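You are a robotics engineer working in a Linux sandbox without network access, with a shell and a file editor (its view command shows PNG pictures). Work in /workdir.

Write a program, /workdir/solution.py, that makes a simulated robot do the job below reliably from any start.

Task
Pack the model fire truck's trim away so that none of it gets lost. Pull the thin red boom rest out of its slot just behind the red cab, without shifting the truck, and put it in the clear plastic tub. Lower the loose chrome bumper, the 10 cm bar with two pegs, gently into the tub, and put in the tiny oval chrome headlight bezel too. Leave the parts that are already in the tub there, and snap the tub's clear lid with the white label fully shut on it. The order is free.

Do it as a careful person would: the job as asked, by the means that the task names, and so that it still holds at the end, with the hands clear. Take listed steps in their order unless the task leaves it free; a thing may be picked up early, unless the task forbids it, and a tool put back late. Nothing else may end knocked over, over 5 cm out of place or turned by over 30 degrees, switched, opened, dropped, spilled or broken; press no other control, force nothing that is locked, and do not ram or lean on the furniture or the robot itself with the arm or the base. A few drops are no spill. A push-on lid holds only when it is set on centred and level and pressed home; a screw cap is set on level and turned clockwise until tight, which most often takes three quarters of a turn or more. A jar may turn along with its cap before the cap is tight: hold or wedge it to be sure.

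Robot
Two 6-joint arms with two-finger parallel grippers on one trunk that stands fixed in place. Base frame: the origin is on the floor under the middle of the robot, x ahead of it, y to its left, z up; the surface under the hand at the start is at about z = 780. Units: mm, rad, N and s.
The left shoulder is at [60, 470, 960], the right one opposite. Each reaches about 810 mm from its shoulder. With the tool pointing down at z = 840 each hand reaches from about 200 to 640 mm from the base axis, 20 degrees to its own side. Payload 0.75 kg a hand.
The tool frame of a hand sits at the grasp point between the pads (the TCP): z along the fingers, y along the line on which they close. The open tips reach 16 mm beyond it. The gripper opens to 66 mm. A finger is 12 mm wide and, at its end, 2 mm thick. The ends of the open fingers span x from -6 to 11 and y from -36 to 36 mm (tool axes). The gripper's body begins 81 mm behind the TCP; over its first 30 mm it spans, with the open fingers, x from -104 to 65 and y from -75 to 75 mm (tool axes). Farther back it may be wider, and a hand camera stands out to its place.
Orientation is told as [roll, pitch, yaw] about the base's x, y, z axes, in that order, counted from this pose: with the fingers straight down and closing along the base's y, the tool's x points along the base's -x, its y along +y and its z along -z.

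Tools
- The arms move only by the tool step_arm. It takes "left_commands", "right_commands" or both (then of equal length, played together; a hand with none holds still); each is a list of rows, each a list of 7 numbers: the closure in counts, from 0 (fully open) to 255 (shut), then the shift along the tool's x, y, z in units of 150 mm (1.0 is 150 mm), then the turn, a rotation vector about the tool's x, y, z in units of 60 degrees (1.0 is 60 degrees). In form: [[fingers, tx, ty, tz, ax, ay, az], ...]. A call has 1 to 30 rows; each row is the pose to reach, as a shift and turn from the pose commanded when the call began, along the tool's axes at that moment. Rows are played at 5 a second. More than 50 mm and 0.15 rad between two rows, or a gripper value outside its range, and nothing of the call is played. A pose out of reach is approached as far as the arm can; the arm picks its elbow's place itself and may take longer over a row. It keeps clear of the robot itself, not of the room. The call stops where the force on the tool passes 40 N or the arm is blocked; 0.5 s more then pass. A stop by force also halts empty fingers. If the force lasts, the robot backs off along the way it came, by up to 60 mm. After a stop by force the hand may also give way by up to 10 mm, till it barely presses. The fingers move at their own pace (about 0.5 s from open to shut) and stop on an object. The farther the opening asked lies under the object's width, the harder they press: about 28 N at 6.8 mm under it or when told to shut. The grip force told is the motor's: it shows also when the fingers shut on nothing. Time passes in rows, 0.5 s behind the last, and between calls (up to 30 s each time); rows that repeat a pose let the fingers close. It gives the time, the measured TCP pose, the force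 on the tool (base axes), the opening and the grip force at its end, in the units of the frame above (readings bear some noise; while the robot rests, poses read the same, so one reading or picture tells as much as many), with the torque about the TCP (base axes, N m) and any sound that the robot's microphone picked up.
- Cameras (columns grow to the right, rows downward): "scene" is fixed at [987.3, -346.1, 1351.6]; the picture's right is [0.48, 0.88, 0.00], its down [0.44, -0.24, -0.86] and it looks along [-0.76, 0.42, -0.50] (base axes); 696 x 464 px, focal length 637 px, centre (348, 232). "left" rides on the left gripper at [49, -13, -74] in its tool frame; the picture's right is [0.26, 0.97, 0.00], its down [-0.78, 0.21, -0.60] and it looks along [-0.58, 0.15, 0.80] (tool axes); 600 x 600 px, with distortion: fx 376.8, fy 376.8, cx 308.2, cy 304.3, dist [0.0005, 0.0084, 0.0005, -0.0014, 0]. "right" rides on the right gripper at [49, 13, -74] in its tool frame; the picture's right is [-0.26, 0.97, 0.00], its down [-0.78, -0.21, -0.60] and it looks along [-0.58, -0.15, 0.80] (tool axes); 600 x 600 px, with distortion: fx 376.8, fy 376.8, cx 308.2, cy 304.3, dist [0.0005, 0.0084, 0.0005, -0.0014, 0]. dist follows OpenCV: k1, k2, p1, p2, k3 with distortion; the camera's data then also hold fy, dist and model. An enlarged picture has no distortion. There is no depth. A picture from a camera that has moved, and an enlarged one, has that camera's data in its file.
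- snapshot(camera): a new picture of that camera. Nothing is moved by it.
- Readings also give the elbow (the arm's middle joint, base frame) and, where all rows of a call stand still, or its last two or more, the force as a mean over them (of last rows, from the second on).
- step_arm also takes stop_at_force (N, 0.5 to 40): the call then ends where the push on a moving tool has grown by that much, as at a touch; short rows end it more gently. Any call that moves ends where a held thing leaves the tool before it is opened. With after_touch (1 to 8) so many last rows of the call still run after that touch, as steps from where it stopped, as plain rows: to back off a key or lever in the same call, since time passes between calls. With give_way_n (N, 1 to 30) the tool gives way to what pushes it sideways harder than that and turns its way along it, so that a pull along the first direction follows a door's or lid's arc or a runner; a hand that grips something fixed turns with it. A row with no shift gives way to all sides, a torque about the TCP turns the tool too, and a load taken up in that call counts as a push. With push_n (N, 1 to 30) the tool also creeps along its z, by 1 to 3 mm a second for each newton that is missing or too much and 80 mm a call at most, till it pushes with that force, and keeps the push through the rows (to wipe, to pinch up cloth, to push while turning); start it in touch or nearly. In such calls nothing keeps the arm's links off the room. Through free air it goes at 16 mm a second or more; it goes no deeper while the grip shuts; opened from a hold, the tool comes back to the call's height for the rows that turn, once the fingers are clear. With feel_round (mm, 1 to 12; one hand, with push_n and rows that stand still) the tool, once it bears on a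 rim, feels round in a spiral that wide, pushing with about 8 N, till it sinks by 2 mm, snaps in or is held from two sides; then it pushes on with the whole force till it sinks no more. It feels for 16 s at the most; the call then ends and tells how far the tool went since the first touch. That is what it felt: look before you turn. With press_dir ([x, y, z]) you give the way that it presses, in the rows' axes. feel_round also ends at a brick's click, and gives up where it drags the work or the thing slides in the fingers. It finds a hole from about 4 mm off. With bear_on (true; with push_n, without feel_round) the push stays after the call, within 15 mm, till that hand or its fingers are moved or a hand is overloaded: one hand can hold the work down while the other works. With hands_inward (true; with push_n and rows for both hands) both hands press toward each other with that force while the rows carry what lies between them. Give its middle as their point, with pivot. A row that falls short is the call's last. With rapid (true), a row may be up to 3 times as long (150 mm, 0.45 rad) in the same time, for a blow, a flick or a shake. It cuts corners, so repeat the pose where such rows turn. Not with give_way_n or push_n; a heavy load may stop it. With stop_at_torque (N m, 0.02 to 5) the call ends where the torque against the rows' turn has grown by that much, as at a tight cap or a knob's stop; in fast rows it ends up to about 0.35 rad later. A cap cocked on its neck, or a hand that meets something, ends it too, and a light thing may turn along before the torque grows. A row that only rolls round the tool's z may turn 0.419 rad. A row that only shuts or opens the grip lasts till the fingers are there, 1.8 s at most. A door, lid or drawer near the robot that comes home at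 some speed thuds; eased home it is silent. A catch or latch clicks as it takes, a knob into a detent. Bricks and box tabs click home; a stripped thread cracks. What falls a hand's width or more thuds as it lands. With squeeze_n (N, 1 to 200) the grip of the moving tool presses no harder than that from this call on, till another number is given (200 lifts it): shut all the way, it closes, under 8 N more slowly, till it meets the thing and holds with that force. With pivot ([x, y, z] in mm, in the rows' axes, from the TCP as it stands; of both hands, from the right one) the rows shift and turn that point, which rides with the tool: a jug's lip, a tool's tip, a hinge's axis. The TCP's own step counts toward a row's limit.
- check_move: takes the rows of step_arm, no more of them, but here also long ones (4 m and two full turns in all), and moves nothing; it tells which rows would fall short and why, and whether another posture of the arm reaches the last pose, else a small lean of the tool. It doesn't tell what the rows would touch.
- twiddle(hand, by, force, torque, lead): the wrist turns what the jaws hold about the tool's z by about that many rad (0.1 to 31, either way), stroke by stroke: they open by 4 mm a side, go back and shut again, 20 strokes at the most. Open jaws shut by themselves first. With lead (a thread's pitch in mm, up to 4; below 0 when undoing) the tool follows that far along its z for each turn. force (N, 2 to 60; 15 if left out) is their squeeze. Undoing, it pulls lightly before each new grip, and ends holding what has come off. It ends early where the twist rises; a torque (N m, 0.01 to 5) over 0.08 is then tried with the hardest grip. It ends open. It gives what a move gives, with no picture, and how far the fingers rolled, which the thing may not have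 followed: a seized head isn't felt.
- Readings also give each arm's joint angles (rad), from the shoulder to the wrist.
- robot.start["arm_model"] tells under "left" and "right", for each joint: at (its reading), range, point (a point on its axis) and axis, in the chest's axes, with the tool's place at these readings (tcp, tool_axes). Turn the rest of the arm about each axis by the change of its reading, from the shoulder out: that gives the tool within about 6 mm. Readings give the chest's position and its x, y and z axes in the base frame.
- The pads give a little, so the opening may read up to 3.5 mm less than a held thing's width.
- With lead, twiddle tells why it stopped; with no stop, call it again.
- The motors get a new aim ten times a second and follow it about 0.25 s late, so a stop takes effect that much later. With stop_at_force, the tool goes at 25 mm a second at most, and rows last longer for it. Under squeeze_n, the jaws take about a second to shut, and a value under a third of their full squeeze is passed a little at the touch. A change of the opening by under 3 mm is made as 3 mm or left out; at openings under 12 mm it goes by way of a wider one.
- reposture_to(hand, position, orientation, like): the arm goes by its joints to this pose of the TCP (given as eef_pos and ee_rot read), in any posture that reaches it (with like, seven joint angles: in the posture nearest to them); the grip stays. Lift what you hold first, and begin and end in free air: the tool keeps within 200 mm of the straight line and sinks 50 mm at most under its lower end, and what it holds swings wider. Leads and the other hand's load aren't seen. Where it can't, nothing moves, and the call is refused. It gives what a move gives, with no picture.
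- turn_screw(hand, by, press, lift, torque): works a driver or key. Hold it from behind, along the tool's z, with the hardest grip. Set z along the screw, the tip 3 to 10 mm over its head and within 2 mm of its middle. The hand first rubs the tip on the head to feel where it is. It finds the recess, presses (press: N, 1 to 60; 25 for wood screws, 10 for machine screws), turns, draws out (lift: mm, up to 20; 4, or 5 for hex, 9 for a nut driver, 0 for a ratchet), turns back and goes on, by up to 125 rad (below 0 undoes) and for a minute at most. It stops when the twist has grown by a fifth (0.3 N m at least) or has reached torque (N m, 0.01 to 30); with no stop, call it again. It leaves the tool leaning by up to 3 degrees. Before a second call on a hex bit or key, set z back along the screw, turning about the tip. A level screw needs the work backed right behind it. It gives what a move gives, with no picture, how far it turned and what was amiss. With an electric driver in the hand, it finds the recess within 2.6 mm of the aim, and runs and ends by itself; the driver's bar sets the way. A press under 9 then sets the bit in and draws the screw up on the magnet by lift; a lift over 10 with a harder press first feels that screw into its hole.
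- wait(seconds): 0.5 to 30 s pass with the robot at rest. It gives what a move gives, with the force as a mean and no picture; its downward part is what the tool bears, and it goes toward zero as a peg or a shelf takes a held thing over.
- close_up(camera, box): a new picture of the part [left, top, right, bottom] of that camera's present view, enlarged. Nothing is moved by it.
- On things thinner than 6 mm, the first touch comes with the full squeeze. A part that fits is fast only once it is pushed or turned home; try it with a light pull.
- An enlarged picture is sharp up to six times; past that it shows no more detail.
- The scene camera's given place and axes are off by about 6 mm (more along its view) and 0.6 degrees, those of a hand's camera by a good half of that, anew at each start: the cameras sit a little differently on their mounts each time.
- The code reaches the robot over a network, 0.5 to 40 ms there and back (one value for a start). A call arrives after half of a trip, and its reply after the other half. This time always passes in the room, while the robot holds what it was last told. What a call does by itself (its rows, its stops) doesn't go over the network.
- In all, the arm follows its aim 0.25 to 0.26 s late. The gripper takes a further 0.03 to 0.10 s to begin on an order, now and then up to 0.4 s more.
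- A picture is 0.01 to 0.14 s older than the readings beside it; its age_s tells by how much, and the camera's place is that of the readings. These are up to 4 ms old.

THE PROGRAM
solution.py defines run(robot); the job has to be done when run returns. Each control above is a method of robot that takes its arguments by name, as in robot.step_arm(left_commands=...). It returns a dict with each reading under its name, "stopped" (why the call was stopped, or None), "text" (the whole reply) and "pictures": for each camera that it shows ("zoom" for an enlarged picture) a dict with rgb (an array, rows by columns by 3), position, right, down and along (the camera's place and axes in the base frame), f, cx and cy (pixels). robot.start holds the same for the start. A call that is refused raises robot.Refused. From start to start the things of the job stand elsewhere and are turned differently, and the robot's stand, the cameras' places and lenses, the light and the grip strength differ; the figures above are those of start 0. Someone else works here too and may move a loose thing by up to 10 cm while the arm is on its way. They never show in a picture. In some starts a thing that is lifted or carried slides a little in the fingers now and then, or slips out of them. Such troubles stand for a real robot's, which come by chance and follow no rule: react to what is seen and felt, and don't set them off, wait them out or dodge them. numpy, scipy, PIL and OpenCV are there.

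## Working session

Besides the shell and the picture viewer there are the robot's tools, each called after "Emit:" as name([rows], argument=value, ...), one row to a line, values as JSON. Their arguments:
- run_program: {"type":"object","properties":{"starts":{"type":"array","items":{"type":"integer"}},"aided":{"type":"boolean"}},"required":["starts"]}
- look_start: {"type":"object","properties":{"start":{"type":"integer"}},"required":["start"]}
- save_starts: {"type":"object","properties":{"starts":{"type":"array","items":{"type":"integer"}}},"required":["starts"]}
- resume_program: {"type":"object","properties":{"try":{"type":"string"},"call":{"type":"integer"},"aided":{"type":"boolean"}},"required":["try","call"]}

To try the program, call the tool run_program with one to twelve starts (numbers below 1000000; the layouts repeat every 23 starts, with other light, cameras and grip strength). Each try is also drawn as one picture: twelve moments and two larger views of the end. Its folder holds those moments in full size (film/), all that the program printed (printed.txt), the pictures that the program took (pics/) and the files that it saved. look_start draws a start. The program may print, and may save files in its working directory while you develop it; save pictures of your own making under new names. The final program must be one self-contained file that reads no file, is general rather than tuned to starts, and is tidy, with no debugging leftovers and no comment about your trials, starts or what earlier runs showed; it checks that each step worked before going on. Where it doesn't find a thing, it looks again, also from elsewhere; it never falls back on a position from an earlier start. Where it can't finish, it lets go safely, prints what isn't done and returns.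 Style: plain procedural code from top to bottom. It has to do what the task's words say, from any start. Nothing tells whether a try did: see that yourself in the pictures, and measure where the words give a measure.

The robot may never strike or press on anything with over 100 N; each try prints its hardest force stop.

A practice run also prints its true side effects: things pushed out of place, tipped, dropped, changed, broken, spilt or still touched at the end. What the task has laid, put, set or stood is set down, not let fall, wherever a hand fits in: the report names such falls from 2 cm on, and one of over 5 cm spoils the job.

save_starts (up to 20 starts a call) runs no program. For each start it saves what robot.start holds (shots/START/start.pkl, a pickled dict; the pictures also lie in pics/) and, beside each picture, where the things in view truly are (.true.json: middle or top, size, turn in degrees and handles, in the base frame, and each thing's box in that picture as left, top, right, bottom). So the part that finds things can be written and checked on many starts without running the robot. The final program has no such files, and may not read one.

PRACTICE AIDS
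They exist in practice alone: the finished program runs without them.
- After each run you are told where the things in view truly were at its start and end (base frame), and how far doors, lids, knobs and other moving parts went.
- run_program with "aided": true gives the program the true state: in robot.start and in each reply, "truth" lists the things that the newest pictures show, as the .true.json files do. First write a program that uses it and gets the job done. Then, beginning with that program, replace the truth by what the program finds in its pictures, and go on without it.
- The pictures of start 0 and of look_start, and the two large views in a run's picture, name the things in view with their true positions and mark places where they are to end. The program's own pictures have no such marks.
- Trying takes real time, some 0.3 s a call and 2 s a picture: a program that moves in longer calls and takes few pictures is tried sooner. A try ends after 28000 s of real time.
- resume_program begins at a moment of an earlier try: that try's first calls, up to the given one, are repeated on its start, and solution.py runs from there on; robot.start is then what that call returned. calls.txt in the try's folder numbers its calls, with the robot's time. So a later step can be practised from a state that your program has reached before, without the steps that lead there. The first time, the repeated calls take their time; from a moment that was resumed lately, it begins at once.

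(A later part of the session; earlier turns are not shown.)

Emit:
run_program(starts=[5000,5001,5002,5003,5004,5005,5006,5007,5008,5009,5010,5011], aided=false)

```text
start 5000: the program ran to its end; ended at 1516 s after 853 calls; force stops 1, the hardest at 40 N; side effects: none; picture: runs/066_start5000/film.png
truly, at the start (base frame, mm): boom rest middle [638.0, 53.0, 854.0], turned -89.0 degrees; parts tub middle [370.0, 44.0, 805.0], turned -105.0 degrees; chrome bumper middle [302.0, 252.0, 792.0], turned 27.0 degrees; headlight bezel middle [244.0, 168.0, 782.0], turned -113.0 degrees; roof beacon middle [392.0, 59.0, 786.0], turned -109.0 degrees; model extinguisher middle [335.0, 71.0, 785.0], turned -109.0 degrees; model extinguisher middle [328.0, 50.0, 785.0], turned -99.0 degrees; roof beacon middle [381.0, 28.0, 786.0], turned -109.0 degrees; truck cab middle [637.0, 128.0, 841.0], turned -89.0 degrees; tub lid middle [380.0, -150.0, 783.0], turned -90.0 degrees; front left wheel middle [595.0, 104.0, 804.0], turned to -0.0 degrees (shut 0.0, open 360.0); magnifier head middle [652.0, 268.0, 1254.0], turned to -0.0 degrees (shut -15.0, open 60.0); model fire truck middle [640.0, -49.0, 824.0], turned -89.0 degrees; rear left wheel middle [608.0, -175.0, 804.0], turned to -0.0 degrees (shut 0.0, open 360.0); mirror head middle [752.0, 130.0, 785.0], turned -90.0 degrees; mirror head middle [774.0, 158.0, 785.0], turned -90.0 degrees
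truly, at the end (base frame, mm): boom rest middle [643.0, 38.0, 854.0], turned -89.0 degrees; parts tub middle [388.0, 16.0, 805.0], turned -106.0 degrees; chrome bumper middle [438.0, -12.0, 794.0], turned -45.0 degrees; headlight bezel middle [363.0, -8.0, 783.0], turned -89.0 degrees; dusting brush middle [507.0, -684.0, 785.0], turned -89.0 degrees; rear left wheel middle [609.0, -190.0, 804.0], turned to -6.8 degrees (shut 0.0, open 360.0)
truly, parts that move: front left wheel turns from 0 (shut) to 360 (open) degrees: -0 at the start, -17.4 to 0.2 on the way, -16.9 at the end; magnifier head turns from -15 (shut) to 60 (open) degrees: -0 at the start, -0 to -0 on the way, -0 at the end; rear left wheel turns from 0 (shut) to 360 (open) degrees: -0 at the start, -7.1 to -0 on the way, -6.8 at the end; clothes peg leg turns from 0 (shut) to 14 (open) degrees: -0 at the start, -0 to -0 on the way, -0 at the end; clothes peg leg turns from 0 (shut) to 14 (open) degrees: -0 at the start, -0 to -0 on the way, -0 at the end; clothes peg leg turns from 0 (shut) to 14 (open) degrees: -0 at the start, -0 to -0 on the way, -0 at the end; clothes peg leg turns from 0 (shut) to 14 (open) degrees: -0 at the start, -0 to -0 on the way, -0 at the end; front right wheel turns from 0 (shut) to 360 (open) degrees: -0 at the start, -0 to 39.5 on the way, 39.5 at the end
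The lid slipped out of the fingers.
Not done: bumper, boom rest, bezel, lid

start 5001: the program ran to its end; ended at 367 s after 211 calls; force stops 0; side effects: none; picture: runs/066_start5001/film.png
truly, at the start (base frame, mm): boom rest middle [638.0, -146.0, 854.0], turned -89.0 degrees; parts tub middle [392.0, -156.0, 805.0], turned 169.0 degrees; chrome bumper middle [384.0, 14.0, 792.0], turned -144.0 degrees; headlight bezel middle [285.0, 72.0, 782.0], turned 128.0 degrees; tub lid middle [380.0, -350.0, 783.0], turned -90.0 degrees; model extinguisher middle [395.0, -113.0, 785.0], turned 175.0 degrees; roof beacon middle [377.0, -168.0, 786.0], turned 165.0 degrees; roof beacon middle [408.0, -176.0, 786.0], turned 165.0 degrees; model extinguisher middle [416.0, -119.0, 785.0], turned 165.0 degrees; rear left wheel middle [608.0, -375.0, 804.0], turned to -0.0 degrees (shut 0.0, open 360.0); magnifier head middle [651.0, 68.0, 1254.0], turned to -0.0 degrees (shut -15.0, open 60.0); truck cab middle [637.0, -72.0, 841.0], turned -89.0 degrees; front left wheel middle [595.0, -96.0, 804.0], turned to -0.0 degrees (shut 0.0, open 360.0); model fire truck middle [640.0, -249.0, 824.0], turned -89.0 degrees
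truly, at the end (base frame, mm): boom rest middle [366.0, -131.0, 783.0], turned 4.0 degrees; parts tub middle [394.0, -156.0, 805.0], turned 169.0 degrees; chrome bumper middle [389.0, -195.0, 794.0], turned 109.0 degrees; headlight bezel middle [412.0, -149.0, 783.0], turned 80.0 degrees; clothes peg leg middle [520.0, 390.0, 790.0], turned to -0.0 degrees (shut 0.0, open 14.0); clothes peg leg middle [550.0, 390.0, 790.0], turned to -0.0 degrees (shut 0.0, open 14.0); clothes peg leg middle [579.0, 390.0, 790.0], turned to -0.0 degrees (shut 0.0, open 14.0); rear left wheel middle [608.0, -374.0, 804.0], turned to -3.0 degrees (shut 0.0, open 360.0); tub lid middle [394.0, -156.0, 828.0], turned -11.0 degrees; roof beacon middle [377.0, -167.0, 786.0], turned 167.0 degrees; wax tin middle [555.0, -680.0, 787.0], turned -90.0 degrees; model extinguisher middle [417.0, -118.0, 785.0], turned 165.0 degrees; model extinguisher middle [395.0, -113.0, 785.0], turned 175.0 degrees; model fire truck middle [640.0, -248.0, 824.0], turned -89.0 degrees
truly, parts that move: rear left wheel turns from 0 (shut) to 360 (open) degrees: -0 at the start, -3 to -0 on the way, -3 at the end; magnifier head turns from -15 (shut) to 60 (open) degrees: -0 at the start, -0 to -0 on the way, -0 at the end; front left wheel turns from 0 (shut) to 360 (open) degrees: -0 at the start, -3 to -0 on the way, -3 at the end; clothes peg leg turns from 0 (shut) to 14 (open) degrees: -0 at the start, -0 to -0 on the way, -0 at the end; clothes peg leg turns from 0 (shut) to 14 (open) degrees: -0 at the start, -0 to -0 on the way, -0 at the end; clothes peg leg turns from 0 (shut) to 14 (open) degrees: -0 at the start, -0 to -0 on the way, -0 at the end; clothes peg leg turns from 0 (shut) to 14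 (open) degrees: -0 at the start, -0 to -0 on the way, -0 at the end
The trim is in the tub and the lid is shut.

start 5002: the program ran to its end; ended at 440 s after 241 calls; force stops 0; side effects: none; picture: runs/066_start5002/film.png
truly, at the start (base frame, mm): boom rest middle [638.0, 53.0, 854.0], turned -89.0 degrees; parts tub middle [390.0, 31.0, 805.0], turned -11.0 degrees; chrome bumper middle [393.0, 240.0, 792.0], turned -103.0 degrees; headlight bezel middle [320.0, 298.0, 782.0], turned 36.0 degrees; model extinguisher middle [366.0, -7.0, 785.0], turned -15.0 degrees; model extinguisher middle [387.0, -12.0, 785.0], turned -5.0 degrees; tub lid middle [380.0, -150.0, 783.0], turned -90.0 degrees; roof beacon middle [374.0, 51.0, 786.0], turned -15.0 degrees; roof beacon middle [405.0, 43.0, 786.0], turned -15.0 degrees; rear left wheel middle [608.0, -175.0, 804.0], turned to -0.0 degrees (shut 0.0, open 360.0); model fire truck middle [640.0, -49.0, 824.0], turned -89.0 degrees; front left wheel middle [595.0, 104.0, 804.0], turned to -0.0 degrees (shut 0.0, open 360.0); magnifier head middle [652.0, 268.0, 1254.0], turned to -0.0 degrees (shut -15.0, open 60.0); truck cab middle [637.0, 128.0, 841.0], turned -89.0 degrees
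truly, at the end (base frame, mm): boom rest middle [417.0, 17.0, 783.0], turned 148.0 degrees; parts tub middle [387.0, 34.0, 805.0], turned -11.0 degrees; chrome bumper middle [396.0, 92.0, 794.0], turned 79.0 degrees; headlight bezel middle [370.0, 28.0, 783.0], turned -101.0 degrees; wax tin middle [555.0, -480.0, 787.0], turned -90.0 degrees; cement brush middle [545.0, -661.0, 783.0], turned -92.0 degrees; dusting brush middle [507.0, -684.0, 785.0], turned -89.0 degrees; wide paint brush middle [580.0, -662.0, 784.0], turned -86.0 degrees; fine paint brush middle [612.0, -661.0, 783.0], turned -89.0 degrees; mixing cup middle [670.0, -570.0, 801.0], turned -90.0 degrees; magnifier head middle [652.0, 268.0, 1254.0], turned to -0.0 degrees (shut -15.0, open 60.0)
truly, parts that move: rear left wheel turns from 0 (shut) to 360 (open) degrees: -0 at the start, -0.3 to -0 on the way, -0.3 at the end; front left wheel turns from 0 (shut) to 360 (open) degrees: -0 at the start, -0.3 to 1.2 on the way, -0.3 at the end; magnifier head turns from -15 (shut) to 60 (open) degrees: -0 at the start, -0 to -0 on the way, -0 at the end; clothes peg leg turns from 0 (shut) to 14 (open) degrees: -0 at the start, -0 to -0 on the way, -0 at the end; clothes peg leg turns from 0 (shut) to 14 (open) degrees: -0 at the start, -0 to -0 on the way, -0 at the end; clothes peg leg turns from 0 (shut) to 14 (open) degrees: -0 at the start, -0 to -0 on the way, -0 at the end; front right wheel turns from 0 (shut) to 360 (open) degrees: -0 at the start, -0 to -0 on the way, -0 at the end
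The lid slipped out of the fingers.
The trim is in the tub and the lid is shut.

start 5003: the program ran to its end; ended at 405 s after 219 calls; force stops 0; side effects: none; picture: runs/066_start5003/film.png
truly, at the start (base frame, mm): boom rest middle [638.0, 53.0, 854.0], turned -89.0 degrees; parts tub middle [390.0, 19.0, 805.0], turned 73.0 degrees; chrome bumper middle [376.0, 303.0, 792.0], turned -88.0 degrees; headlight bezel middle [354.0, 183.0, 782.0], turned -139.0 degrees; roof beacon middle [368.0, 5.0, 786.0], turned 69.0 degrees; roof beacon middle [379.0, 35.0, 786.0], turned 69.0 degrees; tub lid middle [380.0, -150.0, 783.0], turned -90.0 degrees; model extinguisher middle [425.0, -9.0, 785.0], turned 69.0 degrees; model extinguisher middle [432.0, 12.0, 785.0], turned 79.0 degrees; truck cab middle [637.0, 128.0, 841.0], turned -89.0 degrees; rear left wheel middle [608.0, -175.0, 804.0], turned to -0.0 degrees (shut 0.0, open 360.0); model fire truck middle [640.0, -49.0, 824.0], turned -89.0 degrees; front left wheel middle [595.0, 104.0, 804.0], turned to -0.0 degrees (shut 0.0, open 360.0)
truly, at the end (base frame, mm): boom rest middle [416.0, 51.0, 783.0], turned -121.0 degrees; parts tub middle [387.0, 22.0, 805.0], turned 73.0 degrees; chrome bumper middle [336.0, 40.0, 794.0], turned 148.0 degrees; headlight bezel middle [389.0, 6.0, 783.0], turned -1.0 degrees; wax tin middle [555.0, -480.0, 787.0], turned -90.0 degrees; cement brush middle [545.0, -661.0, 783.0], turned -92.0 degrees; dusting brush middle [507.0, -684.0, 785.0], turned -89.0 degrees; wide paint brush middle [580.0, -662.0, 784.0], turned -86.0 degrees; fine paint brush middle [612.0, -661.0, 783.0], turned -89.0 degrees; mixing cup middle [670.0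, -570.0, 801.0], turned -90.0 degrees
truly, parts that move: rear left wheel turns from 0 (shut) to 360 (open) degrees: -0 at the start, -0.9 to -0 on the way, -0.9 at the end; front left wheel turns from 0 (shut) to 360 (open) degrees: -0 at the start, -5.6 to 2.5 on the way, -1 at the end; clothes peg leg turns from 0 (shut) to 14 (open) degrees: -0 at the start, -0 to -0 on the way, -0 at the end; clothes peg leg turns from 0 (shut) to 14 (open) degrees: -0 at the start, -0 to -0 on the way, -0 at the end; clothes peg leg turns from 0 (shut) to 14 (open) degrees: -0 at the start, -0 to -0 on the way, -0 at the end; clothes peg leg turns from 0 (shut) to 14 (open) degrees: -0 at the start, -0 to -0 on the way, -0 at the end
The trim is in the tub and the lid is shut.

start 5004: the program ran to its end; ended at 450 s after 235 calls; force stops 0; side effects: none; picture: runs/066_start5004/film.png
truly, at the start (base frame, mm): boom rest middle [638.0, 53.0, 854.0], turned -89.0 degrees; parts tub middle [364.0, 29.0, 805.0], turned -2.0 degrees; chrome bumper middle [331.0, 303.0, 792.0], turned 5.0 degrees; tub lid middle [380.0, -150.0, 783.0], turned -90.0 degrees; model extinguisher middle [346.0, -12.0, 785.0], turned -6.0 degrees; model extinguisher middle [368.0, -14.0, 785.0], turned 4.0 degrees; roof beacon middle [345.0, 47.0, 786.0], turned -6.0 degrees; roof beacon middle [377.0, 43.0, 786.0], turned -6.0 degrees; truck cab middle [637.0, 128.0, 841.0], turned -89.0 degrees; front left wheel middle [595.0, 104.0, 804.0], turned to -0.0 degrees (shut 0.0, open 360.0); rear left wheel middle [608.0, -175.0, 804.0], turned to -0.0 degrees (shut 0.0, open 360.0); model fire truck middle [640.0, -49.0, 824.0], turned -89.0 degrees; magnifier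 head middle [652.0, 268.0, 1254.0], turned to -0.0 degrees (shut -15.0, open 60.0)
truly, at the end (base frame, mm): boom rest middle [396.0, 16.0, 783.0], turned -180.0 degrees; parts tub middle [363.0, 29.0, 805.0], turned -2.0 degrees; chrome bumper middle [367.0, 88.0, 794.0], turned 89.0 degrees; headlight bezel middle [342.0, 23.0, 783.0], turned 88.0 degrees; clothes peg leg middle [521.0, 590.0, 790.0], turned to -0.0 degrees (shut 0.0, open 14.0); wax tin middle [555.0, -480.0, 787.0], turned -90.0 degrees; clothes peg middle [520.0, 585.0, 784.0], turned -95.0 degrees; clothes peg leg middle [550.0, 590.0, 790.0], turned to -0.0 degrees (shut 0.0, open 14.0); clothes peg middle [550.0, 585.0, 784.0], turned -87.0 degrees; clothes peg leg middle [579.0, 590.0, 790.0], turned to -0.0 degrees (shut 0.0, open 14.0); clothes peg middle [580.0, 585.0, 784.0], turned -79.0 degrees; cement brush middle [545.0, -661.0, 783.0], turned -92.0 degrees; dusting brush middle [507.0, -684.0, 785.0], turned -89.0 degrees; wide paint brush middle [580.0, -662.0, 784.0], turned -86.0 degrees; fine paint brush middle [612.0, -661.0, 783.0], turned -89.0 degrees; mixing cup middle [670.0, -570.0, 801.0], turned -90.0 degrees
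truly, parts that move: front left wheel turns from 0 (shut) to 360 (open) degrees: -0 at the start, -5.6 to 4.4 on the way, -5.6 at the end; rear left wheel turns from 0 (shut) to 360 (open) degrees: -0 at the start, -5.6 to -0 on the way, -5.6 at the end; magnifier head turns from -15 (shut) to 60 (open) degrees: -0 at the start, -0 to -0 on the way, -0 at the end; clothes peg leg turns from 0 (shut) to 14 (open) degrees: -0 at the start, -0 to -0 on the way, -0 at the end; clothes peg leg turns from 0 (shut) to 14 (open) degrees: -0 at the start, -0 to -0 on the way, -0 at the end; clothes peg leg turns from 0 (shut) to 14 (open) degrees: -0 at the start, -0 to -0 on the way, -0 at the end
The trim is in the tub and the lid is shut.

start 5005: the program ran to its end; ended at 407 s after 216 calls; force stops 0; side effects: none; picture: runs/066_start5005/film.png
truly, at the start (base frame, mm): boom rest middle [638.0, 53.0, 854.0], turned -89.0 degrees; parts tub middle [372.0, 47.0, 805.0], turned -140.0 degrees; chrome bumper middle [450.0, 289.0, 792.0], turned -30.0 degrees; headlight bezel middle [300.0, 299.0, 782.0], turned 7.0 degrees; model extinguisher middle [358.0, 89.0, 785.0], turned -144.0 degrees; model extinguisher middle [340.0, 76.0, 785.0], turned -134.0 degrees; roof beacon middle [372.0, 28.0, 786.0], turned -144.0 degrees; roof beacon middle [398.0, 47.0, 786.0], turned -144.0 degrees; tub lid middle [380.0, -150.0, 783.0], turned -90.0 degrees; front left wheel middle [595.0, 104.0, 804.0], turned to -0.0 degrees (shut 0.0, open 360.0); truck cab middle [637.0, 128.0, 841.0], turned -89.0 degrees; model fire truck middle [640.0, -49.0, 824.0], turned -89.0 degrees
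truly, at the end (base frame, mm): boom rest middle [337.0, 37.0, 783.0], turned -173.0 degrees; parts tub middle [372.0, 47.0, 805.0], turned -139.0 degrees; chrome bumper middle [397.0, 20.0, 794.0], turned 161.0 degrees; headlight bezel middle [383.0, 68.0, 783.0], turned -49.0 degrees; wax tin middle [555.0, -480.0, 787.0], turned -90.0 degrees; cement brush middle [545.0, -661.0, 783.0], turned -92.0 degrees; dusting brush middle [507.0, -684.0, 785.0], turned -89.0 degrees; wide paint brush middle [580.0, -662.0, 784.0], turned -86.0 degrees; fine paint brush middle [612.0, -661.0, 783.0], turned -89.0 degrees; mixing cup middle [670.0, -570.0, 801.0], turned -90.0 degrees; model extinguisher middle [358.0, 89.0, 785.0], turned -143.0 degrees
truly, parts that move: front left wheel turns from 0 (shut) to 360 (open) degrees: -0 at the start, -0 to 3.9 on the way, 0.5 at the end; clothes peg leg turns from 0 (shut) to 14 (open) degrees: -0 at the start, -0 to -0 on the way, -0 at the end; front right wheel turns from 0 (shut) to 360 (open) degrees: -0 at the start, -0 to 3.9 on the way, 0.5 at the end; rear left wheel turns from 0 (shut) to 360 (open) degrees: -0 at the start, -0 to 0.5 on the way, 0.5 at the end; rear right wheel turns from 0 (shut) to 360 (open) degrees: -0 at the start, -0 to 0.5 on the way, 0.5 at the end; clothes peg leg turns from 0 (shut) to 14 (open) degrees: -0 at the start, -0 to -0 on the way, -0 at the end; clothes peg leg turns from 0 (shut) to 14 (open) degrees: -0 at the start, -0 to -0 on the way, -0 at the end; clothes peg leg turns from 0 (shut) to 14 (open) degrees: -0 at the start, -0 to -0 on the way, -0 at the end
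The trim is in the tub and the lid is shut.

start 5006: the program ran to its end; ended at 411 s after 226 calls; force stops 0; side effects: none; picture: runs/066_start5006/film.png
truly, at the start (base frame, mm): boom rest middle [638.0, 103.0, 854.0], turned -89.0 degrees; parts tub middle [380.0, 80.0, 805.0], turned -90.0 degrees; chrome bumper middle [430.0, 211.0, 792.0], turned 122.0 degrees; headlight bezel middle [354.0, 263.0, 782.0], turned -174.0 degrees; tub lid middle [380.0, -100.0, 783.0], turned -90.0 degrees; roof beacon middle [395.0, 68.0, 786.0], turned -94.0 degrees; model extinguisher middle [337.0, 75.0, 785.0], turned -84.0 degrees; model extinguisher middle [339.0, 97.0, 785.0], turned -94.0 degrees; roof beacon middle [397.0, 100.0, 786.0], turned -94.0 degrees; rear left wheel middle [608.0, -125.0, 804.0], turned to -0.0 degrees (shut 0.0, open 360.0); model fire truck middle [640.0, 1.0, 824.0], turned -89.0 degrees; truck cab middle [637.0, 178.0, 841.0], turned -89.0 degrees; front left wheel middle [595.0, 154.0, 804.0], turned to -0.0 degrees (shut 0.0, open 360.0); clothes peg leg middle [521.0, 640.0, 790.0], turned to -0.0 degrees (shut 0.0, open 14.0); clothes peg middle [520.0, 635.0, 784.0], turned -95.0 degrees; clothes peg leg middle [550.0, 640.0, 790.0], turned to -0.0 degrees (shut 0.0, open 14.0)
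truly, at the end (base frame, mm): boom rest middle [365.0, 46.0, 783.0], turned -118.0 degrees; parts tub middle [379.0, 82.0, 805.0], turned -90.0 degrees; chrome bumper middle [435.0, 86.0, 794.0], turned 15.0 degrees; headlight bezel middle [374.0, 100.0, 783.0], turned 0.0 degrees; wax tin middle [555.0, -430.0, 787.0], turned -90.0 degrees; dusting brush middle [507.0, -634.0, 785.0], turned -89.0 degrees; cement brush middle [545.0, -611.0, 783.0], turned -92.0 degrees; wide paint brush middle [580.0, -612.0, 784.0], turned -86.0 degrees; fine paint brush middle [612.0, -611.0, 783.0], turned -89.0 degrees; mixing cup middle [670.0, -520.0, 801.0], turned -90.0 degrees; tub lid middle [379.0, 82.0, 828.0], turned -90.0 degrees; model extinguisher middle [338.0, 98.0, 785.0], turned -94.0 degrees; roof beacon middle [396.0, 102.0, 786.0], turned -95.0 degrees; mixing cup middle [695.0, -590.0, 801.0], turned -90.0 degrees; truck cab middle [637.0, 181.0, 841.0], turned -89.0 degrees
truly, parts that move: rear left wheel turns from 0 (shut) to 360 (open) degrees: -0 at the start, -10.4 to -0 on the way, -10.4 at the end; front left wheel turns from 0 (shut) to 360 (open) degrees: -0 at the start, -10.7 to -0 on the way, -10.7 at the end; clothes peg leg turns from 0 (shut) to 14 (open) degrees: -0 at the start, -0 to -0 on the way, -0 at the end; clothes peg leg turns from 0 (shut) to 14 (open) degrees: -0 at the start, -0 to -0 on the way, -0 at the end; clothes peg leg turns from 0 (shut) to 14 (open) degrees: -0 at the start, -0 to -0 on the way, -0 at the end; clothes peg leg turns from 0 (shut) to 14 (open) degrees: -0 at the start, -0 to -0 on the way, -0 at the end; front right wheel turns from 0 (shut) to 360 (open) degrees: -10.7 at the start, -10.7 to -10.7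 on the way, -10.7 at the end
The trim is in the tub and the lid is shut.

start 5007: the program ran to its end; ended at 393 s after 217 calls; force stops 0; side effects: none; picture: runs/066_start5007/film.png
truly, at the start (base frame, mm): boom rest middle [638.0, 53.0, 854.0], turned -89.0 degrees; parts tub middle [401.0, 11.0, 805.0], turned -99.0 degrees; chrome bumper middle [297.0, 230.0, 792.0], turned 147.0 degrees; headlight bezel middle [273.0, 124.0, 782.0], turned -63.0 degrees; truck cab middle [637.0, 128.0, 841.0], turned -89.0 degrees; front left wheel middle [595.0, 104.0, 804.0], turned to -0.0 degrees (shut 0.0, open 360.0); model extinguisher middle [363.0, 34.0, 785.0], turned -103.0 degrees; roof beacon middle [421.0, 28.0, 786.0], turned -103.0 degrees; model extinguisher middle [358.0, 13.0, 785.0], turned -93.0 degrees; tub lid middle [380.0, -150.0, 783.0], turned -90.0 degrees; roof beacon middle [414.0, -3.0, 786.0], turned -103.0 degrees; magnifier head middle [652.0, 268.0, 1254.0], turned to -0.0 degrees (shut -15.0, open 60.0); model fire truck middle [640.0, -49.0, 824.0], turned -89.0 degrees; mirror head middle [752.0, 130.0, 785.0], turned -90.0 degrees; clothes peg leg middle [521.0, 590.0, 790.0], turned to -0.0 degrees (shut 0.0, open 14.0); clothes peg middle [520.0, 585.0, 784.0], turned -95.0 degrees
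truly, at the end (base frame, mm): boom rest middle [377.0, -18.0, 783.0], turned -112.0 degrees; parts tub middle [398.0, 14.0, 805.0], turned -99.0 degrees; chrome bumper middle [437.0, 11.0, 794.0], turned -159.0 degrees; headlight bezel middle [390.0, 33.0, 783.0], turned -8.0 degrees; clothes peg leg middle [521.0, 590.0, 790.0], turned to -0.0 degrees (shut 0.0, open 14.0); clothes peg middle [520.0, 585.0, 784.0], turned -95.0 degrees; wax tin middle [555.0, -480.0, 787.0], turned -90.0 degrees; clothes peg leg middle [550.0, 590.0, 790.0], turned to -0.0 degrees (shut 0.0, open 14.0); clothes peg middle [550.0, 585.0, 784.0], turned -87.0 degrees; clothes peg leg middle [579.0, 590.0, 790.0], turned to -0.0 degrees (shut 0.0, open 14.0); clothes peg middle [580.0, 585.0, 784.0], turned -79.0 degrees; cement brush middle [545.0, -661.0, 783.0], turned -92.0 degrees; dusting brush middle [507.0, -684.0, 785.0], turned -89.0 degrees; wide paint brush middle [580.0, -662.0, 784.0], turned -86.0 degrees; fine paint brush middle [612.0, -661.0, 783.0], turned -89.0 degrees; mixing cup middle [670.0, -570.0, 801.0], turned -90.0 degrees
truly, parts that move: front left wheel turns from 0 (shut) to 360 (open) degrees: -0 at the start, -0 to 5.6 on the way, 5 at the end; magnifier head turns from -15 (shut) to 60 (open) degrees: -0 at the start, -0 to -0 on the way, -0 at the end; clothes peg leg turns from 0 (shut) to 14 (open) degrees: -0 at the start, -0 to -0 on the way, -0 at the end; clothes peg leg turns from 0 (shut) to 14 (open) degrees: -0 at the start, -0 to -0 on the way, -0 at the end; clothes peg leg turns from 0 (shut) to 14 (open) degrees: -0 at the start, -0 to -0 on the way, -0 at the end; rear left wheel turns from 0 (shut) to 360 (open) degrees: -0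 at the start, -0 to 5.5 on the way, 5.5 at the end; clothes peg leg turns from 0 (shut) to 14 (open) degrees: -0 at the start, -0 to -0 on the way, -0 at the end
The trim is in the tub and the lid is shut.

start 5008: the program ran to its end; ended at 384 s after 211 calls; force stops 1, the hardest at 40 N; side effects: none; picture: runs/066_start5008/film.png
truly, at the start (base frame, mm): boom rest middle [638.0, 54.0, 854.0], turned -89.0 degrees; parts tub middle [406.0, 29.0, 805.0], turned 109.0 degrees; chrome bumper middle [379.0, 268.0, 792.0], turned 99.0 degrees; headlight bezel middle [351.0, 145.0, 782.0], turned 109.0 degrees; tub lid middle [380.0, -150.0, 783.0], turned -90.0 degrees; roof beacon middle [396.0, 5.0, 786.0], turned 105.0 degrees; roof beacon middle [388.0, 36.0, 786.0], turned 105.0 degrees; model extinguisher middle [451.0, 26.0, 785.0], turned 105.0 degrees; model extinguisher middle [445.0, 48.0, 785.0], turned 115.0 degrees; truck cab middle [637.0, 128.0, 841.0], turned -89.0 degrees; rear left wheel middle [608.0, -175.0, 804.0], turned to -0.0 degrees (shut 0.0, open 360.0); front left wheel middle [595.0, 104.0, 804.0], turned to -0.0 degrees (shut 0.0, open 360.0); model fire truck middle [640.0, -49.0, 824.0], turned -89.0 degrees
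truly, at the end (base frame, mm): boom rest middle [404.0, 65.0, 783.0], turned -64.0 degrees; parts tub middle [404.0, 28.0, 805.0], turned 109.0 degrees; chrome bumper middle [350.0, 11.0, 794.0], turned -162.0 degrees; headlight bezel middle [418.0, 18.0, 783.0], turned 34.0 degrees; wax tin middle [555.0, -480.0, 787.0], turned -90.0 degrees; clothes peg leg middle [520.0, 590.0, 790.0], turned to -0.0 degrees (shut 0.0, open 14.0); clothes peg middle [520.0, 585.0, 784.0], turned -95.0 degrees; clothes peg leg middle [550.0, 590.0, 790.0], turned to -0.0 degrees (shut 0.0, open 14.0); clothes peg leg middle [579.0, 590.0, 790.0], turned to -0.0 degrees (shut 0.0, open 14.0); clothes peg middle [580.0, 585.0, 784.0], turned -79.0 degrees; cement brush middle [545.0, -661.0, 783.0], turned -92.0 degrees; dusting brush middle [507.0, -684.0, 785.0], turned -89.0 degrees; wide paint brush middle [580.0, -662.0, 784.0], turned -86.0 degrees; fine paint brush middle [612.0, -661.0, 783.0], turned -89.0 degrees; mixing cup middle [670.0, -570.0, 801.0], turned -90.0 degrees
truly, parts that move: rear left wheel turns from 0 (shut) to 360 (open) degrees: -0 at the start, -0 to 0.9 on the way, 0.9 at the end; front left wheel turns from 0 (shut) to 360 (open) degrees: -0 at the start, -0 to 3.8 on the way, 0.9 at the end; clothes peg leg turns from 0 (shut) to 14 (open) degrees: -0 at the start, -0 to -0 on the way, -0 at the end; clothes peg leg turns from 0 (shut) to 14 (open) degrees: -0 at the start, -0 to -0 on the way, -0 at the end; clothes peg leg turns from 0 (shut) to 14 (open) degrees: -0 at the start, -0 to -0 on the way, -0 at the end; clothes peg leg turns from 0 (shut) to 14 (open) degrees: -0 at the start, -0 to -0 on the way, -0 at the end
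The trim is in the tub and the lid is shut.

start 5009: the program ran to its end; ended at 402 s after 218 calls; force stops 0; side effects: none; picture: runs/066_start5009/film.png
truly, at the start (base frame, mm): boom rest middle [638.0, 53.0, 854.0], turned -89.0 degrees; parts tub middle [380.0, 30.0, 805.0], turned -90.0 degrees; chrome bumper middle [396.0, 166.0, 792.0], turned -134.0 degrees; headlight bezel middle [256.0, 174.0, 782.0], turned 154.0 degrees; tub lid middle [380.0, -150.0, 783.0], turned -90.0 degrees; model extinguisher middle [337.0, 25.0, 785.0], turned -84.0 degrees; roof beacon middle [395.0, 18.0, 786.0], turned -94.0 degrees; model extinguisher middle [339.0, 47.0, 785.0], turned -94.0 degrees; roof beacon middle [397.0, 50.0, 786.0], turned -94.0 degrees; rear left wheel middle [608.0, -175.0, 804.0], turned to -0.0 degrees (shut 0.0, open 360.0); front left wheel middle [595.0, 104.0, 804.0], turned to -0.0 degrees (shut 0.0, open 360.0); truck cab middle [637.0, 128.0, 841.0], turned -89.0 degrees; model fire truck middle [640.0, -49.0, 824.0], turned -89.0 degrees
truly, at the end (base frame, mm): boom rest middle [364.0, -3.0, 783.0], turned -108.0 degrees; parts tub middle [379.0, 30.0, 805.0], turned -90.0 degrees; chrome bumper middle [437.0, 31.0, 794.0], turned 1.0 degrees; headlight bezel middle [370.0, 47.0, 783.0], turned 0.0 degrees; wax tin middle [555.0, -480.0, 787.0], turned -90.0 degrees; cement brush middle [545.0, -661.0, 783.0], turned -92.0 degrees; dusting brush middle [507.0, -684.0, 785.0], turned -89.0 degrees; wide paint brush middle [580.0, -662.0, 784.0], turned -86.0 degrees; fine paint brush middle [612.0, -661.0, 783.0], turned -89.0 degrees; mixing cup middle [670.0, -570.0, 801.0], turned -90.0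 degrees
truly, parts that move: rear left wheel turns from 0 (shut) to 360 (open) degrees: -0 at the start, -5.7 to -0 on the way, -5.7 at the end; front left wheel turns from 0 (shut) to 360 (open) degrees: -0 at the start, -5.6 to 5.1 on the way, -3 at the end; clothes peg leg turns from 0 (shut) to 14 (open) degrees: -0 at the start, -0 to -0 on the way, -0 at the end; clothes peg leg turns from 0 (shut) to 14 (open) degrees: -0 at the start, -0 to -0 on the way, -0 at the end; clothes peg leg turns from 0 (shut) to 14 (open) degrees: -0 at the start, -0 to -0 on the way, -0 at the end; clothes peg leg turns from 0 (shut) to 14 (open) degrees: -0 at the start, -0 to -0 on the way, -0 at the end; front right wheel turns from 0 (shut) to 360 (open) degrees: -0 at the start, -0 to -0 on the way, -0 at the end
The trim is in the tub and the lid is shut.

start 5010: the program ran to its end; ended at 452 s after 246 calls; force stops 0; side effects: none; picture: runs/066_start5010/film.png
truly, at the start (base frame, mm): boom rest middle [638.0, 53.0, 854.0], turned -89.0 degrees; parts tub middle [371.0, 11.0, 805.0], turned -78.0 degrees; chrome bumper middle [396.0, 298.0, 792.0], turned -129.0 degrees; tub lid middle [380.0, -150.0, 783.0], turned -90.0 degrees; model extinguisher middle [330.0, -3.0, 785.0], turned -72.0 degrees; roof beacon middle [388.0, 2.0, 786.0], turned -82.0 degrees; model extinguisher middle [327.0, 19.0, 785.0], turned -82.0 degrees; roof beacon middle [383.0, 34.0, 786.0], turned -82.0 degrees; truck cab middle [637.0, 128.0, 841.0], turned -89.0 degrees; front left wheel middle [595.0, 104.0, 804.0], turned to -0.0 degrees (shut 0.0, open 360.0); rear left wheel middle [608.0, -175.0, 804.0], turned to -0.0 degrees (shut 0.0,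 open 360.0); magnifier head middle [652.0, 268.0, 1254.0], turned to -0.0 degrees (shut -15.0, open 60.0); model fire truck middle [640.0, -49.0, 824.0], turned -89.0 degrees
truly, at the end (base frame, mm): boom rest middle [349.0, -18.0, 783.0], turned -120.0 degrees; parts tub middle [363.0, 13.0, 805.0], turned -78.0 degrees; chrome bumper middle [417.0, 16.0, 794.0], turned -17.0 degrees; headlight bezel middle [352.0, 29.0, 783.0], turned -167.0 degrees; wax tin middle [555.0, -480.0, 787.0], turned -90.0 degrees; clothes peg leg middle [521.0, 590.0, 790.0], turned to -0.0 degrees (shut 0.0, open 14.0); clothes peg middle [520.0, 585.0, 784.0], turned -95.0 degrees; clothes peg leg middle [550.0, 590.0, 790.0], turned to -0.0 degrees (shut 0.0, open 14.0); clothes peg middle [550.0, 585.0, 784.0], turned -87.0 degrees; clothes peg leg middle [579.0, 590.0, 790.0], turned to -0.0 degrees (shut 0.0, open 14.0); clothes peg middle [580.0, 585.0, 784.0], turned -79.0 degrees; cement brush middle [545.0, -661.0, 783.0], turned -92.0 degrees; dusting brush middle [507.0, -684.0, 785.0], turned -89.0 degrees; wide paint brush middle [580.0, -662.0, 784.0], turned -86.0 degrees; mixing cup middle [670.0, -570.0, 801.0], turned -90.0 degrees; fine paint brush middle [612.0, -661.0, 783.0], turned -89.0 degrees
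truly, parts that move: front left wheel turns from 0 (shut) to 360 (open) degrees: -0 at the start, -9.5 to -0 on the way, -9.5 at the end; rear left wheel turns from 0 (shut) to 360 (open) degrees: -0 at the start, -9.5 to -0 on the way, -9.5 at the end; magnifier head turns from -15 (shut) to 60 (open) degrees: -0 at the start, -0 to -0 on the way, -0 at the end; clothes peg leg turns from 0 (shut) to 14 (open) degrees: -0 at the start, -0 to -0 on the way, -0 at the end; clothes peg leg turns from 0 (shut) to 14 (open) degrees: -0 at the start, -0 to -0 on the way, -0 at the end; clothes peg leg turns from 0 (shut) to 14 (open) degrees: -0 at the start, -0 to -0 on the way, -0 at the end
The trim is in the tub and the lid is shut.

start 5011: the program ran to its end; ended at 405 s after 221 calls; force stops 0; side effects: none; picture: runs/066_start5011/film.png
truly, at the start (base frame, mm): boom rest middle [638.0, 103.0, 854.0], turned -89.0 degrees; parts tub middle [371.0, 86.0, 805.0], turned -130.0 degrees; chrome bumper middle [403.0, 315.0, 792.0], turned -24.0 degrees; tub lid middle [380.0, -100.0, 783.0], turned -90.0 degrees; roof beacon middle [374.0, 67.0, 786.0], turned -134.0 degrees; roof beacon middle [397.0, 90.0, 786.0], turned -134.0 degrees; model extinguisher middle [335.0, 109.0, 785.0], turned -124.0 degrees; model extinguisher middle [350.0, 126.0, 785.0], turned -134.0 degrees; magnifier head middle [652.0, 318.0, 1254.0], turned to -0.0 degrees (shut -15.0, open 60.0); truck cab middle [637.0, 178.0, 841.0], turned -89.0 degrees; rear left wheel middle [608.0, -125.0, 804.0], turned to -0.0 degrees (shut 0.0, open 360.0); model fire truck middle [640.0, 1.0, 824.0], turned -89.0 degrees; clothes peg leg middle [521.0, 640.0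, 790.0], turned to -0.0 degrees (shut 0.0, open 14.0); clothes peg middle [520.0, 635.0, 784.0], turned -95.0 degrees; clothes peg leg middle [550.0, 640.0, 790.0], turned to -0.0 degrees (shut 0.0, open 14.0); clothes peg leg middle [579.0, 640.0, 790.0], turned to -0.0 degrees (shut 0.0, open 14.0)
truly, at the end (base frame, mm): boom rest middle [325.0, 78.0, 783.0], turned 42.0 degrees; parts tub middle [367.0, 90.0, 805.0], turned -130.0 degrees; chrome bumper middle [411.0, 53.0, 794.0], turned -40.0 degrees; headlight bezel middle [375.0, 112.0, 783.0], turned -41.0 degrees; wax tin middle [555.0, -430.0, 787.0], turned -90.0 degrees; clothes peg leg middle [521.0, 640.0, 790.0], turned to -0.0 degrees (shut 0.0, open 14.0); dusting brush middle [507.0, -634.0, 785.0], turned -89.0 degrees; cement brush middle [545.0, -611.0, 783.0], turned -92.0 degrees; clothes peg leg middle [550.0, 640.0, 790.0], turned to -0.0 degrees (shut 0.0, open 14.0); clothes peg leg middle [579.0, 640.0, 790.0], turned to -0.0 degrees (shut 0.0, open 14.0); wide paint brush middle [580.0, -612.0, 784.0], turned -86.0 degrees; clothes peg middle [580.0, 635.0, 784.0], turned -79.0 degrees; fine paint brush middle [612.0, -611.0, 783.0], turned -89.0 degrees; model extinguisher middle [346.0, 130.0, 785.0], turned -134.0 degrees; mixing cup middle [670.0, -520.0, 801.0], turned -90.0 degrees; magnifier head middle [652.0, 318.0, 1254.0], turned to -0.0 degrees (shut -15.0, open 60.0)
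truly, parts that move: magnifier head turns from -15 (shut) to 60 (open) degrees: -0 at the start, -0 to -0 on the way, -0 at the end; rear left wheel turns from 0 (shut) to 360 (open) degrees: -0 at the start, -0 to 1.4 on the way, 1.4 at the end; clothes peg leg turns from 0 (shut) to 14 (open) degrees: -0 at the start, -0 to -0 on the way, -0 at the end; clothes peg leg turns from 0 (shut) to 14 (open) degrees: -0 at the start, -0 to -0 on the way, -0 at the end; clothes peg leg turns from 0 (shut) to 14 (open) degrees: -0 at the start, -0 to -0 on the way, -0 at the end; clothes peg leg turns from 0 (shut) to 14 (open) degrees: -0 at the start, -0 to -0 on the way, -0 at the end; front left wheel turns from 0 (shut) to 360 (open) degrees: -0 at the start, -0 to 3 on the way, 1.4 at the end
The trim is in the tub and the lid is shut.
```

View /workdir/runs/066_start5000/film.png

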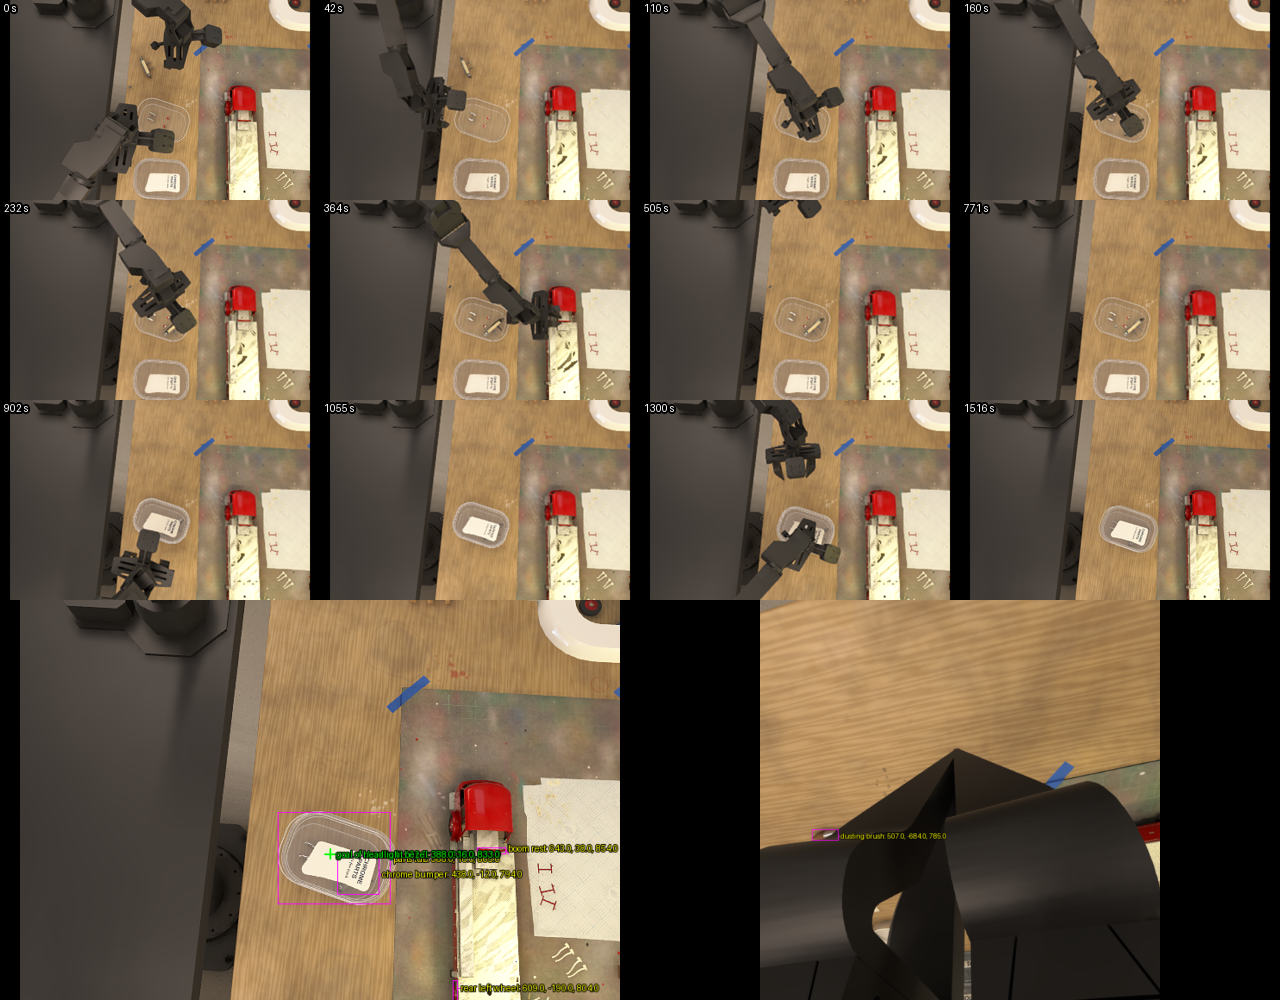

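```bash
cd /workdir; cat runs/066_start5000/printed.txt; wc -l runs/066_start5000/calls.txt; head -c 1500 runs/066_start5000/calls.txt; ls runs/066_start5000/pics | wc -l; ls src; wc -l src/*
```

```text
The lid slipped out of the fingers.
Not done: bumper, boom rest, bezel, lid
853 runs/066_start5000/calls.txt
1 3.4 s step_arm
2 5.3 s step_arm
3 5.3 s snapshot
4 7.6 s step_arm
5 7.6 s snapshot
6 9.8 s step_arm
7 9.8 s snapshot
8 14.0 s step_arm
9 15.7 s step_arm
10 15.7 s snapshot
11 18.0 s step_arm
12 18.0 s snapshot
13 20.4 s step_arm
14 20.4 s snapshot
15 24.5 s step_arm
16 29.3 s step_arm
17 31.6 s step_arm
18 31.6 s snapshot
19 35.0 s step_arm
20 35.0 s snapshot
21 38.4 s step_arm
22 38.4 s snapshot
23 41.9 s step_arm
24 41.9 s snapshot
25 45.2 s step_arm
26 45.3 s snapshot
27 49.6 s step_arm
28 54.3 s step_arm
29 54.3 s snapshot
30 58.9 s step_arm
31 58.9 s snapshot
32 62.6 s step_arm
33 62.6 s snapshot
34 66.2 s step_arm
35 66.2 s snapshot
36 71.0 s step_arm
37 71.0 s snapshot
38 84.1 s step_arm
39 86.8 s step_arm
40 91.5 s step_arm
41 94.0 s step_arm
42 94.0 s snapshot
43 94.0 s close_up
44 99.0 s step_arm
45 101.7 s step_arm
46 101.7 s snapshot
47 104.8 s step_arm
48 104.8 s snapshot
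49 109.6 s step_arm
50 110.5 s step_arm
51 110.5 s snapshot
52 110.6 s close_up
53 120.1 s step_arm
54 120.1 s snapshot
55 120.4 s close_up
56 122.5 s step_arm
57 123.6 s step_arm
58 125.3 s step_arm
59 126.7 s step_arm
60 128.0 s step_arm
61 129.1 s step_arm
62 130.6 s step_arm
63 132.5 s step_arm
64 134.5 s step_arm
65 134.5 s close_up
66 139.4 s step_arm
67 140.5 s step_arm
68 140.5 s snapshot
69 141.6 s step_arm
70 143.1 s step_arm
71 144.4 s step_arm
72 145.8 s step_arm
73 147.1 s step_arm
74 147.1 s close_up
75 148.7 s step_arm
76 150.7 s step_arm
77 152.4 s step_arm
78 153.9 s step_arm
448
10_geom.py
20_view.py
25_hand.py
30_rim.py
40_move.py
50_calib.py
60_parts.py
70_seek.py
75_plan.py
80_parts.py
85_lid.py
90_main.py
  157 src/10_geom.py
  130 src/20_view.py
   54 src/25_hand.py
  129 src/30_rim.py
  231 src/40_move.py
  162 src/50_calib.py
  126 src/60_parts.py
  133 src/70_seek.py
  135 src/75_plan.py
  312 src/80_parts.py
  220 src/85_lid.py
   42 src/90_main.py
 1831 total
```

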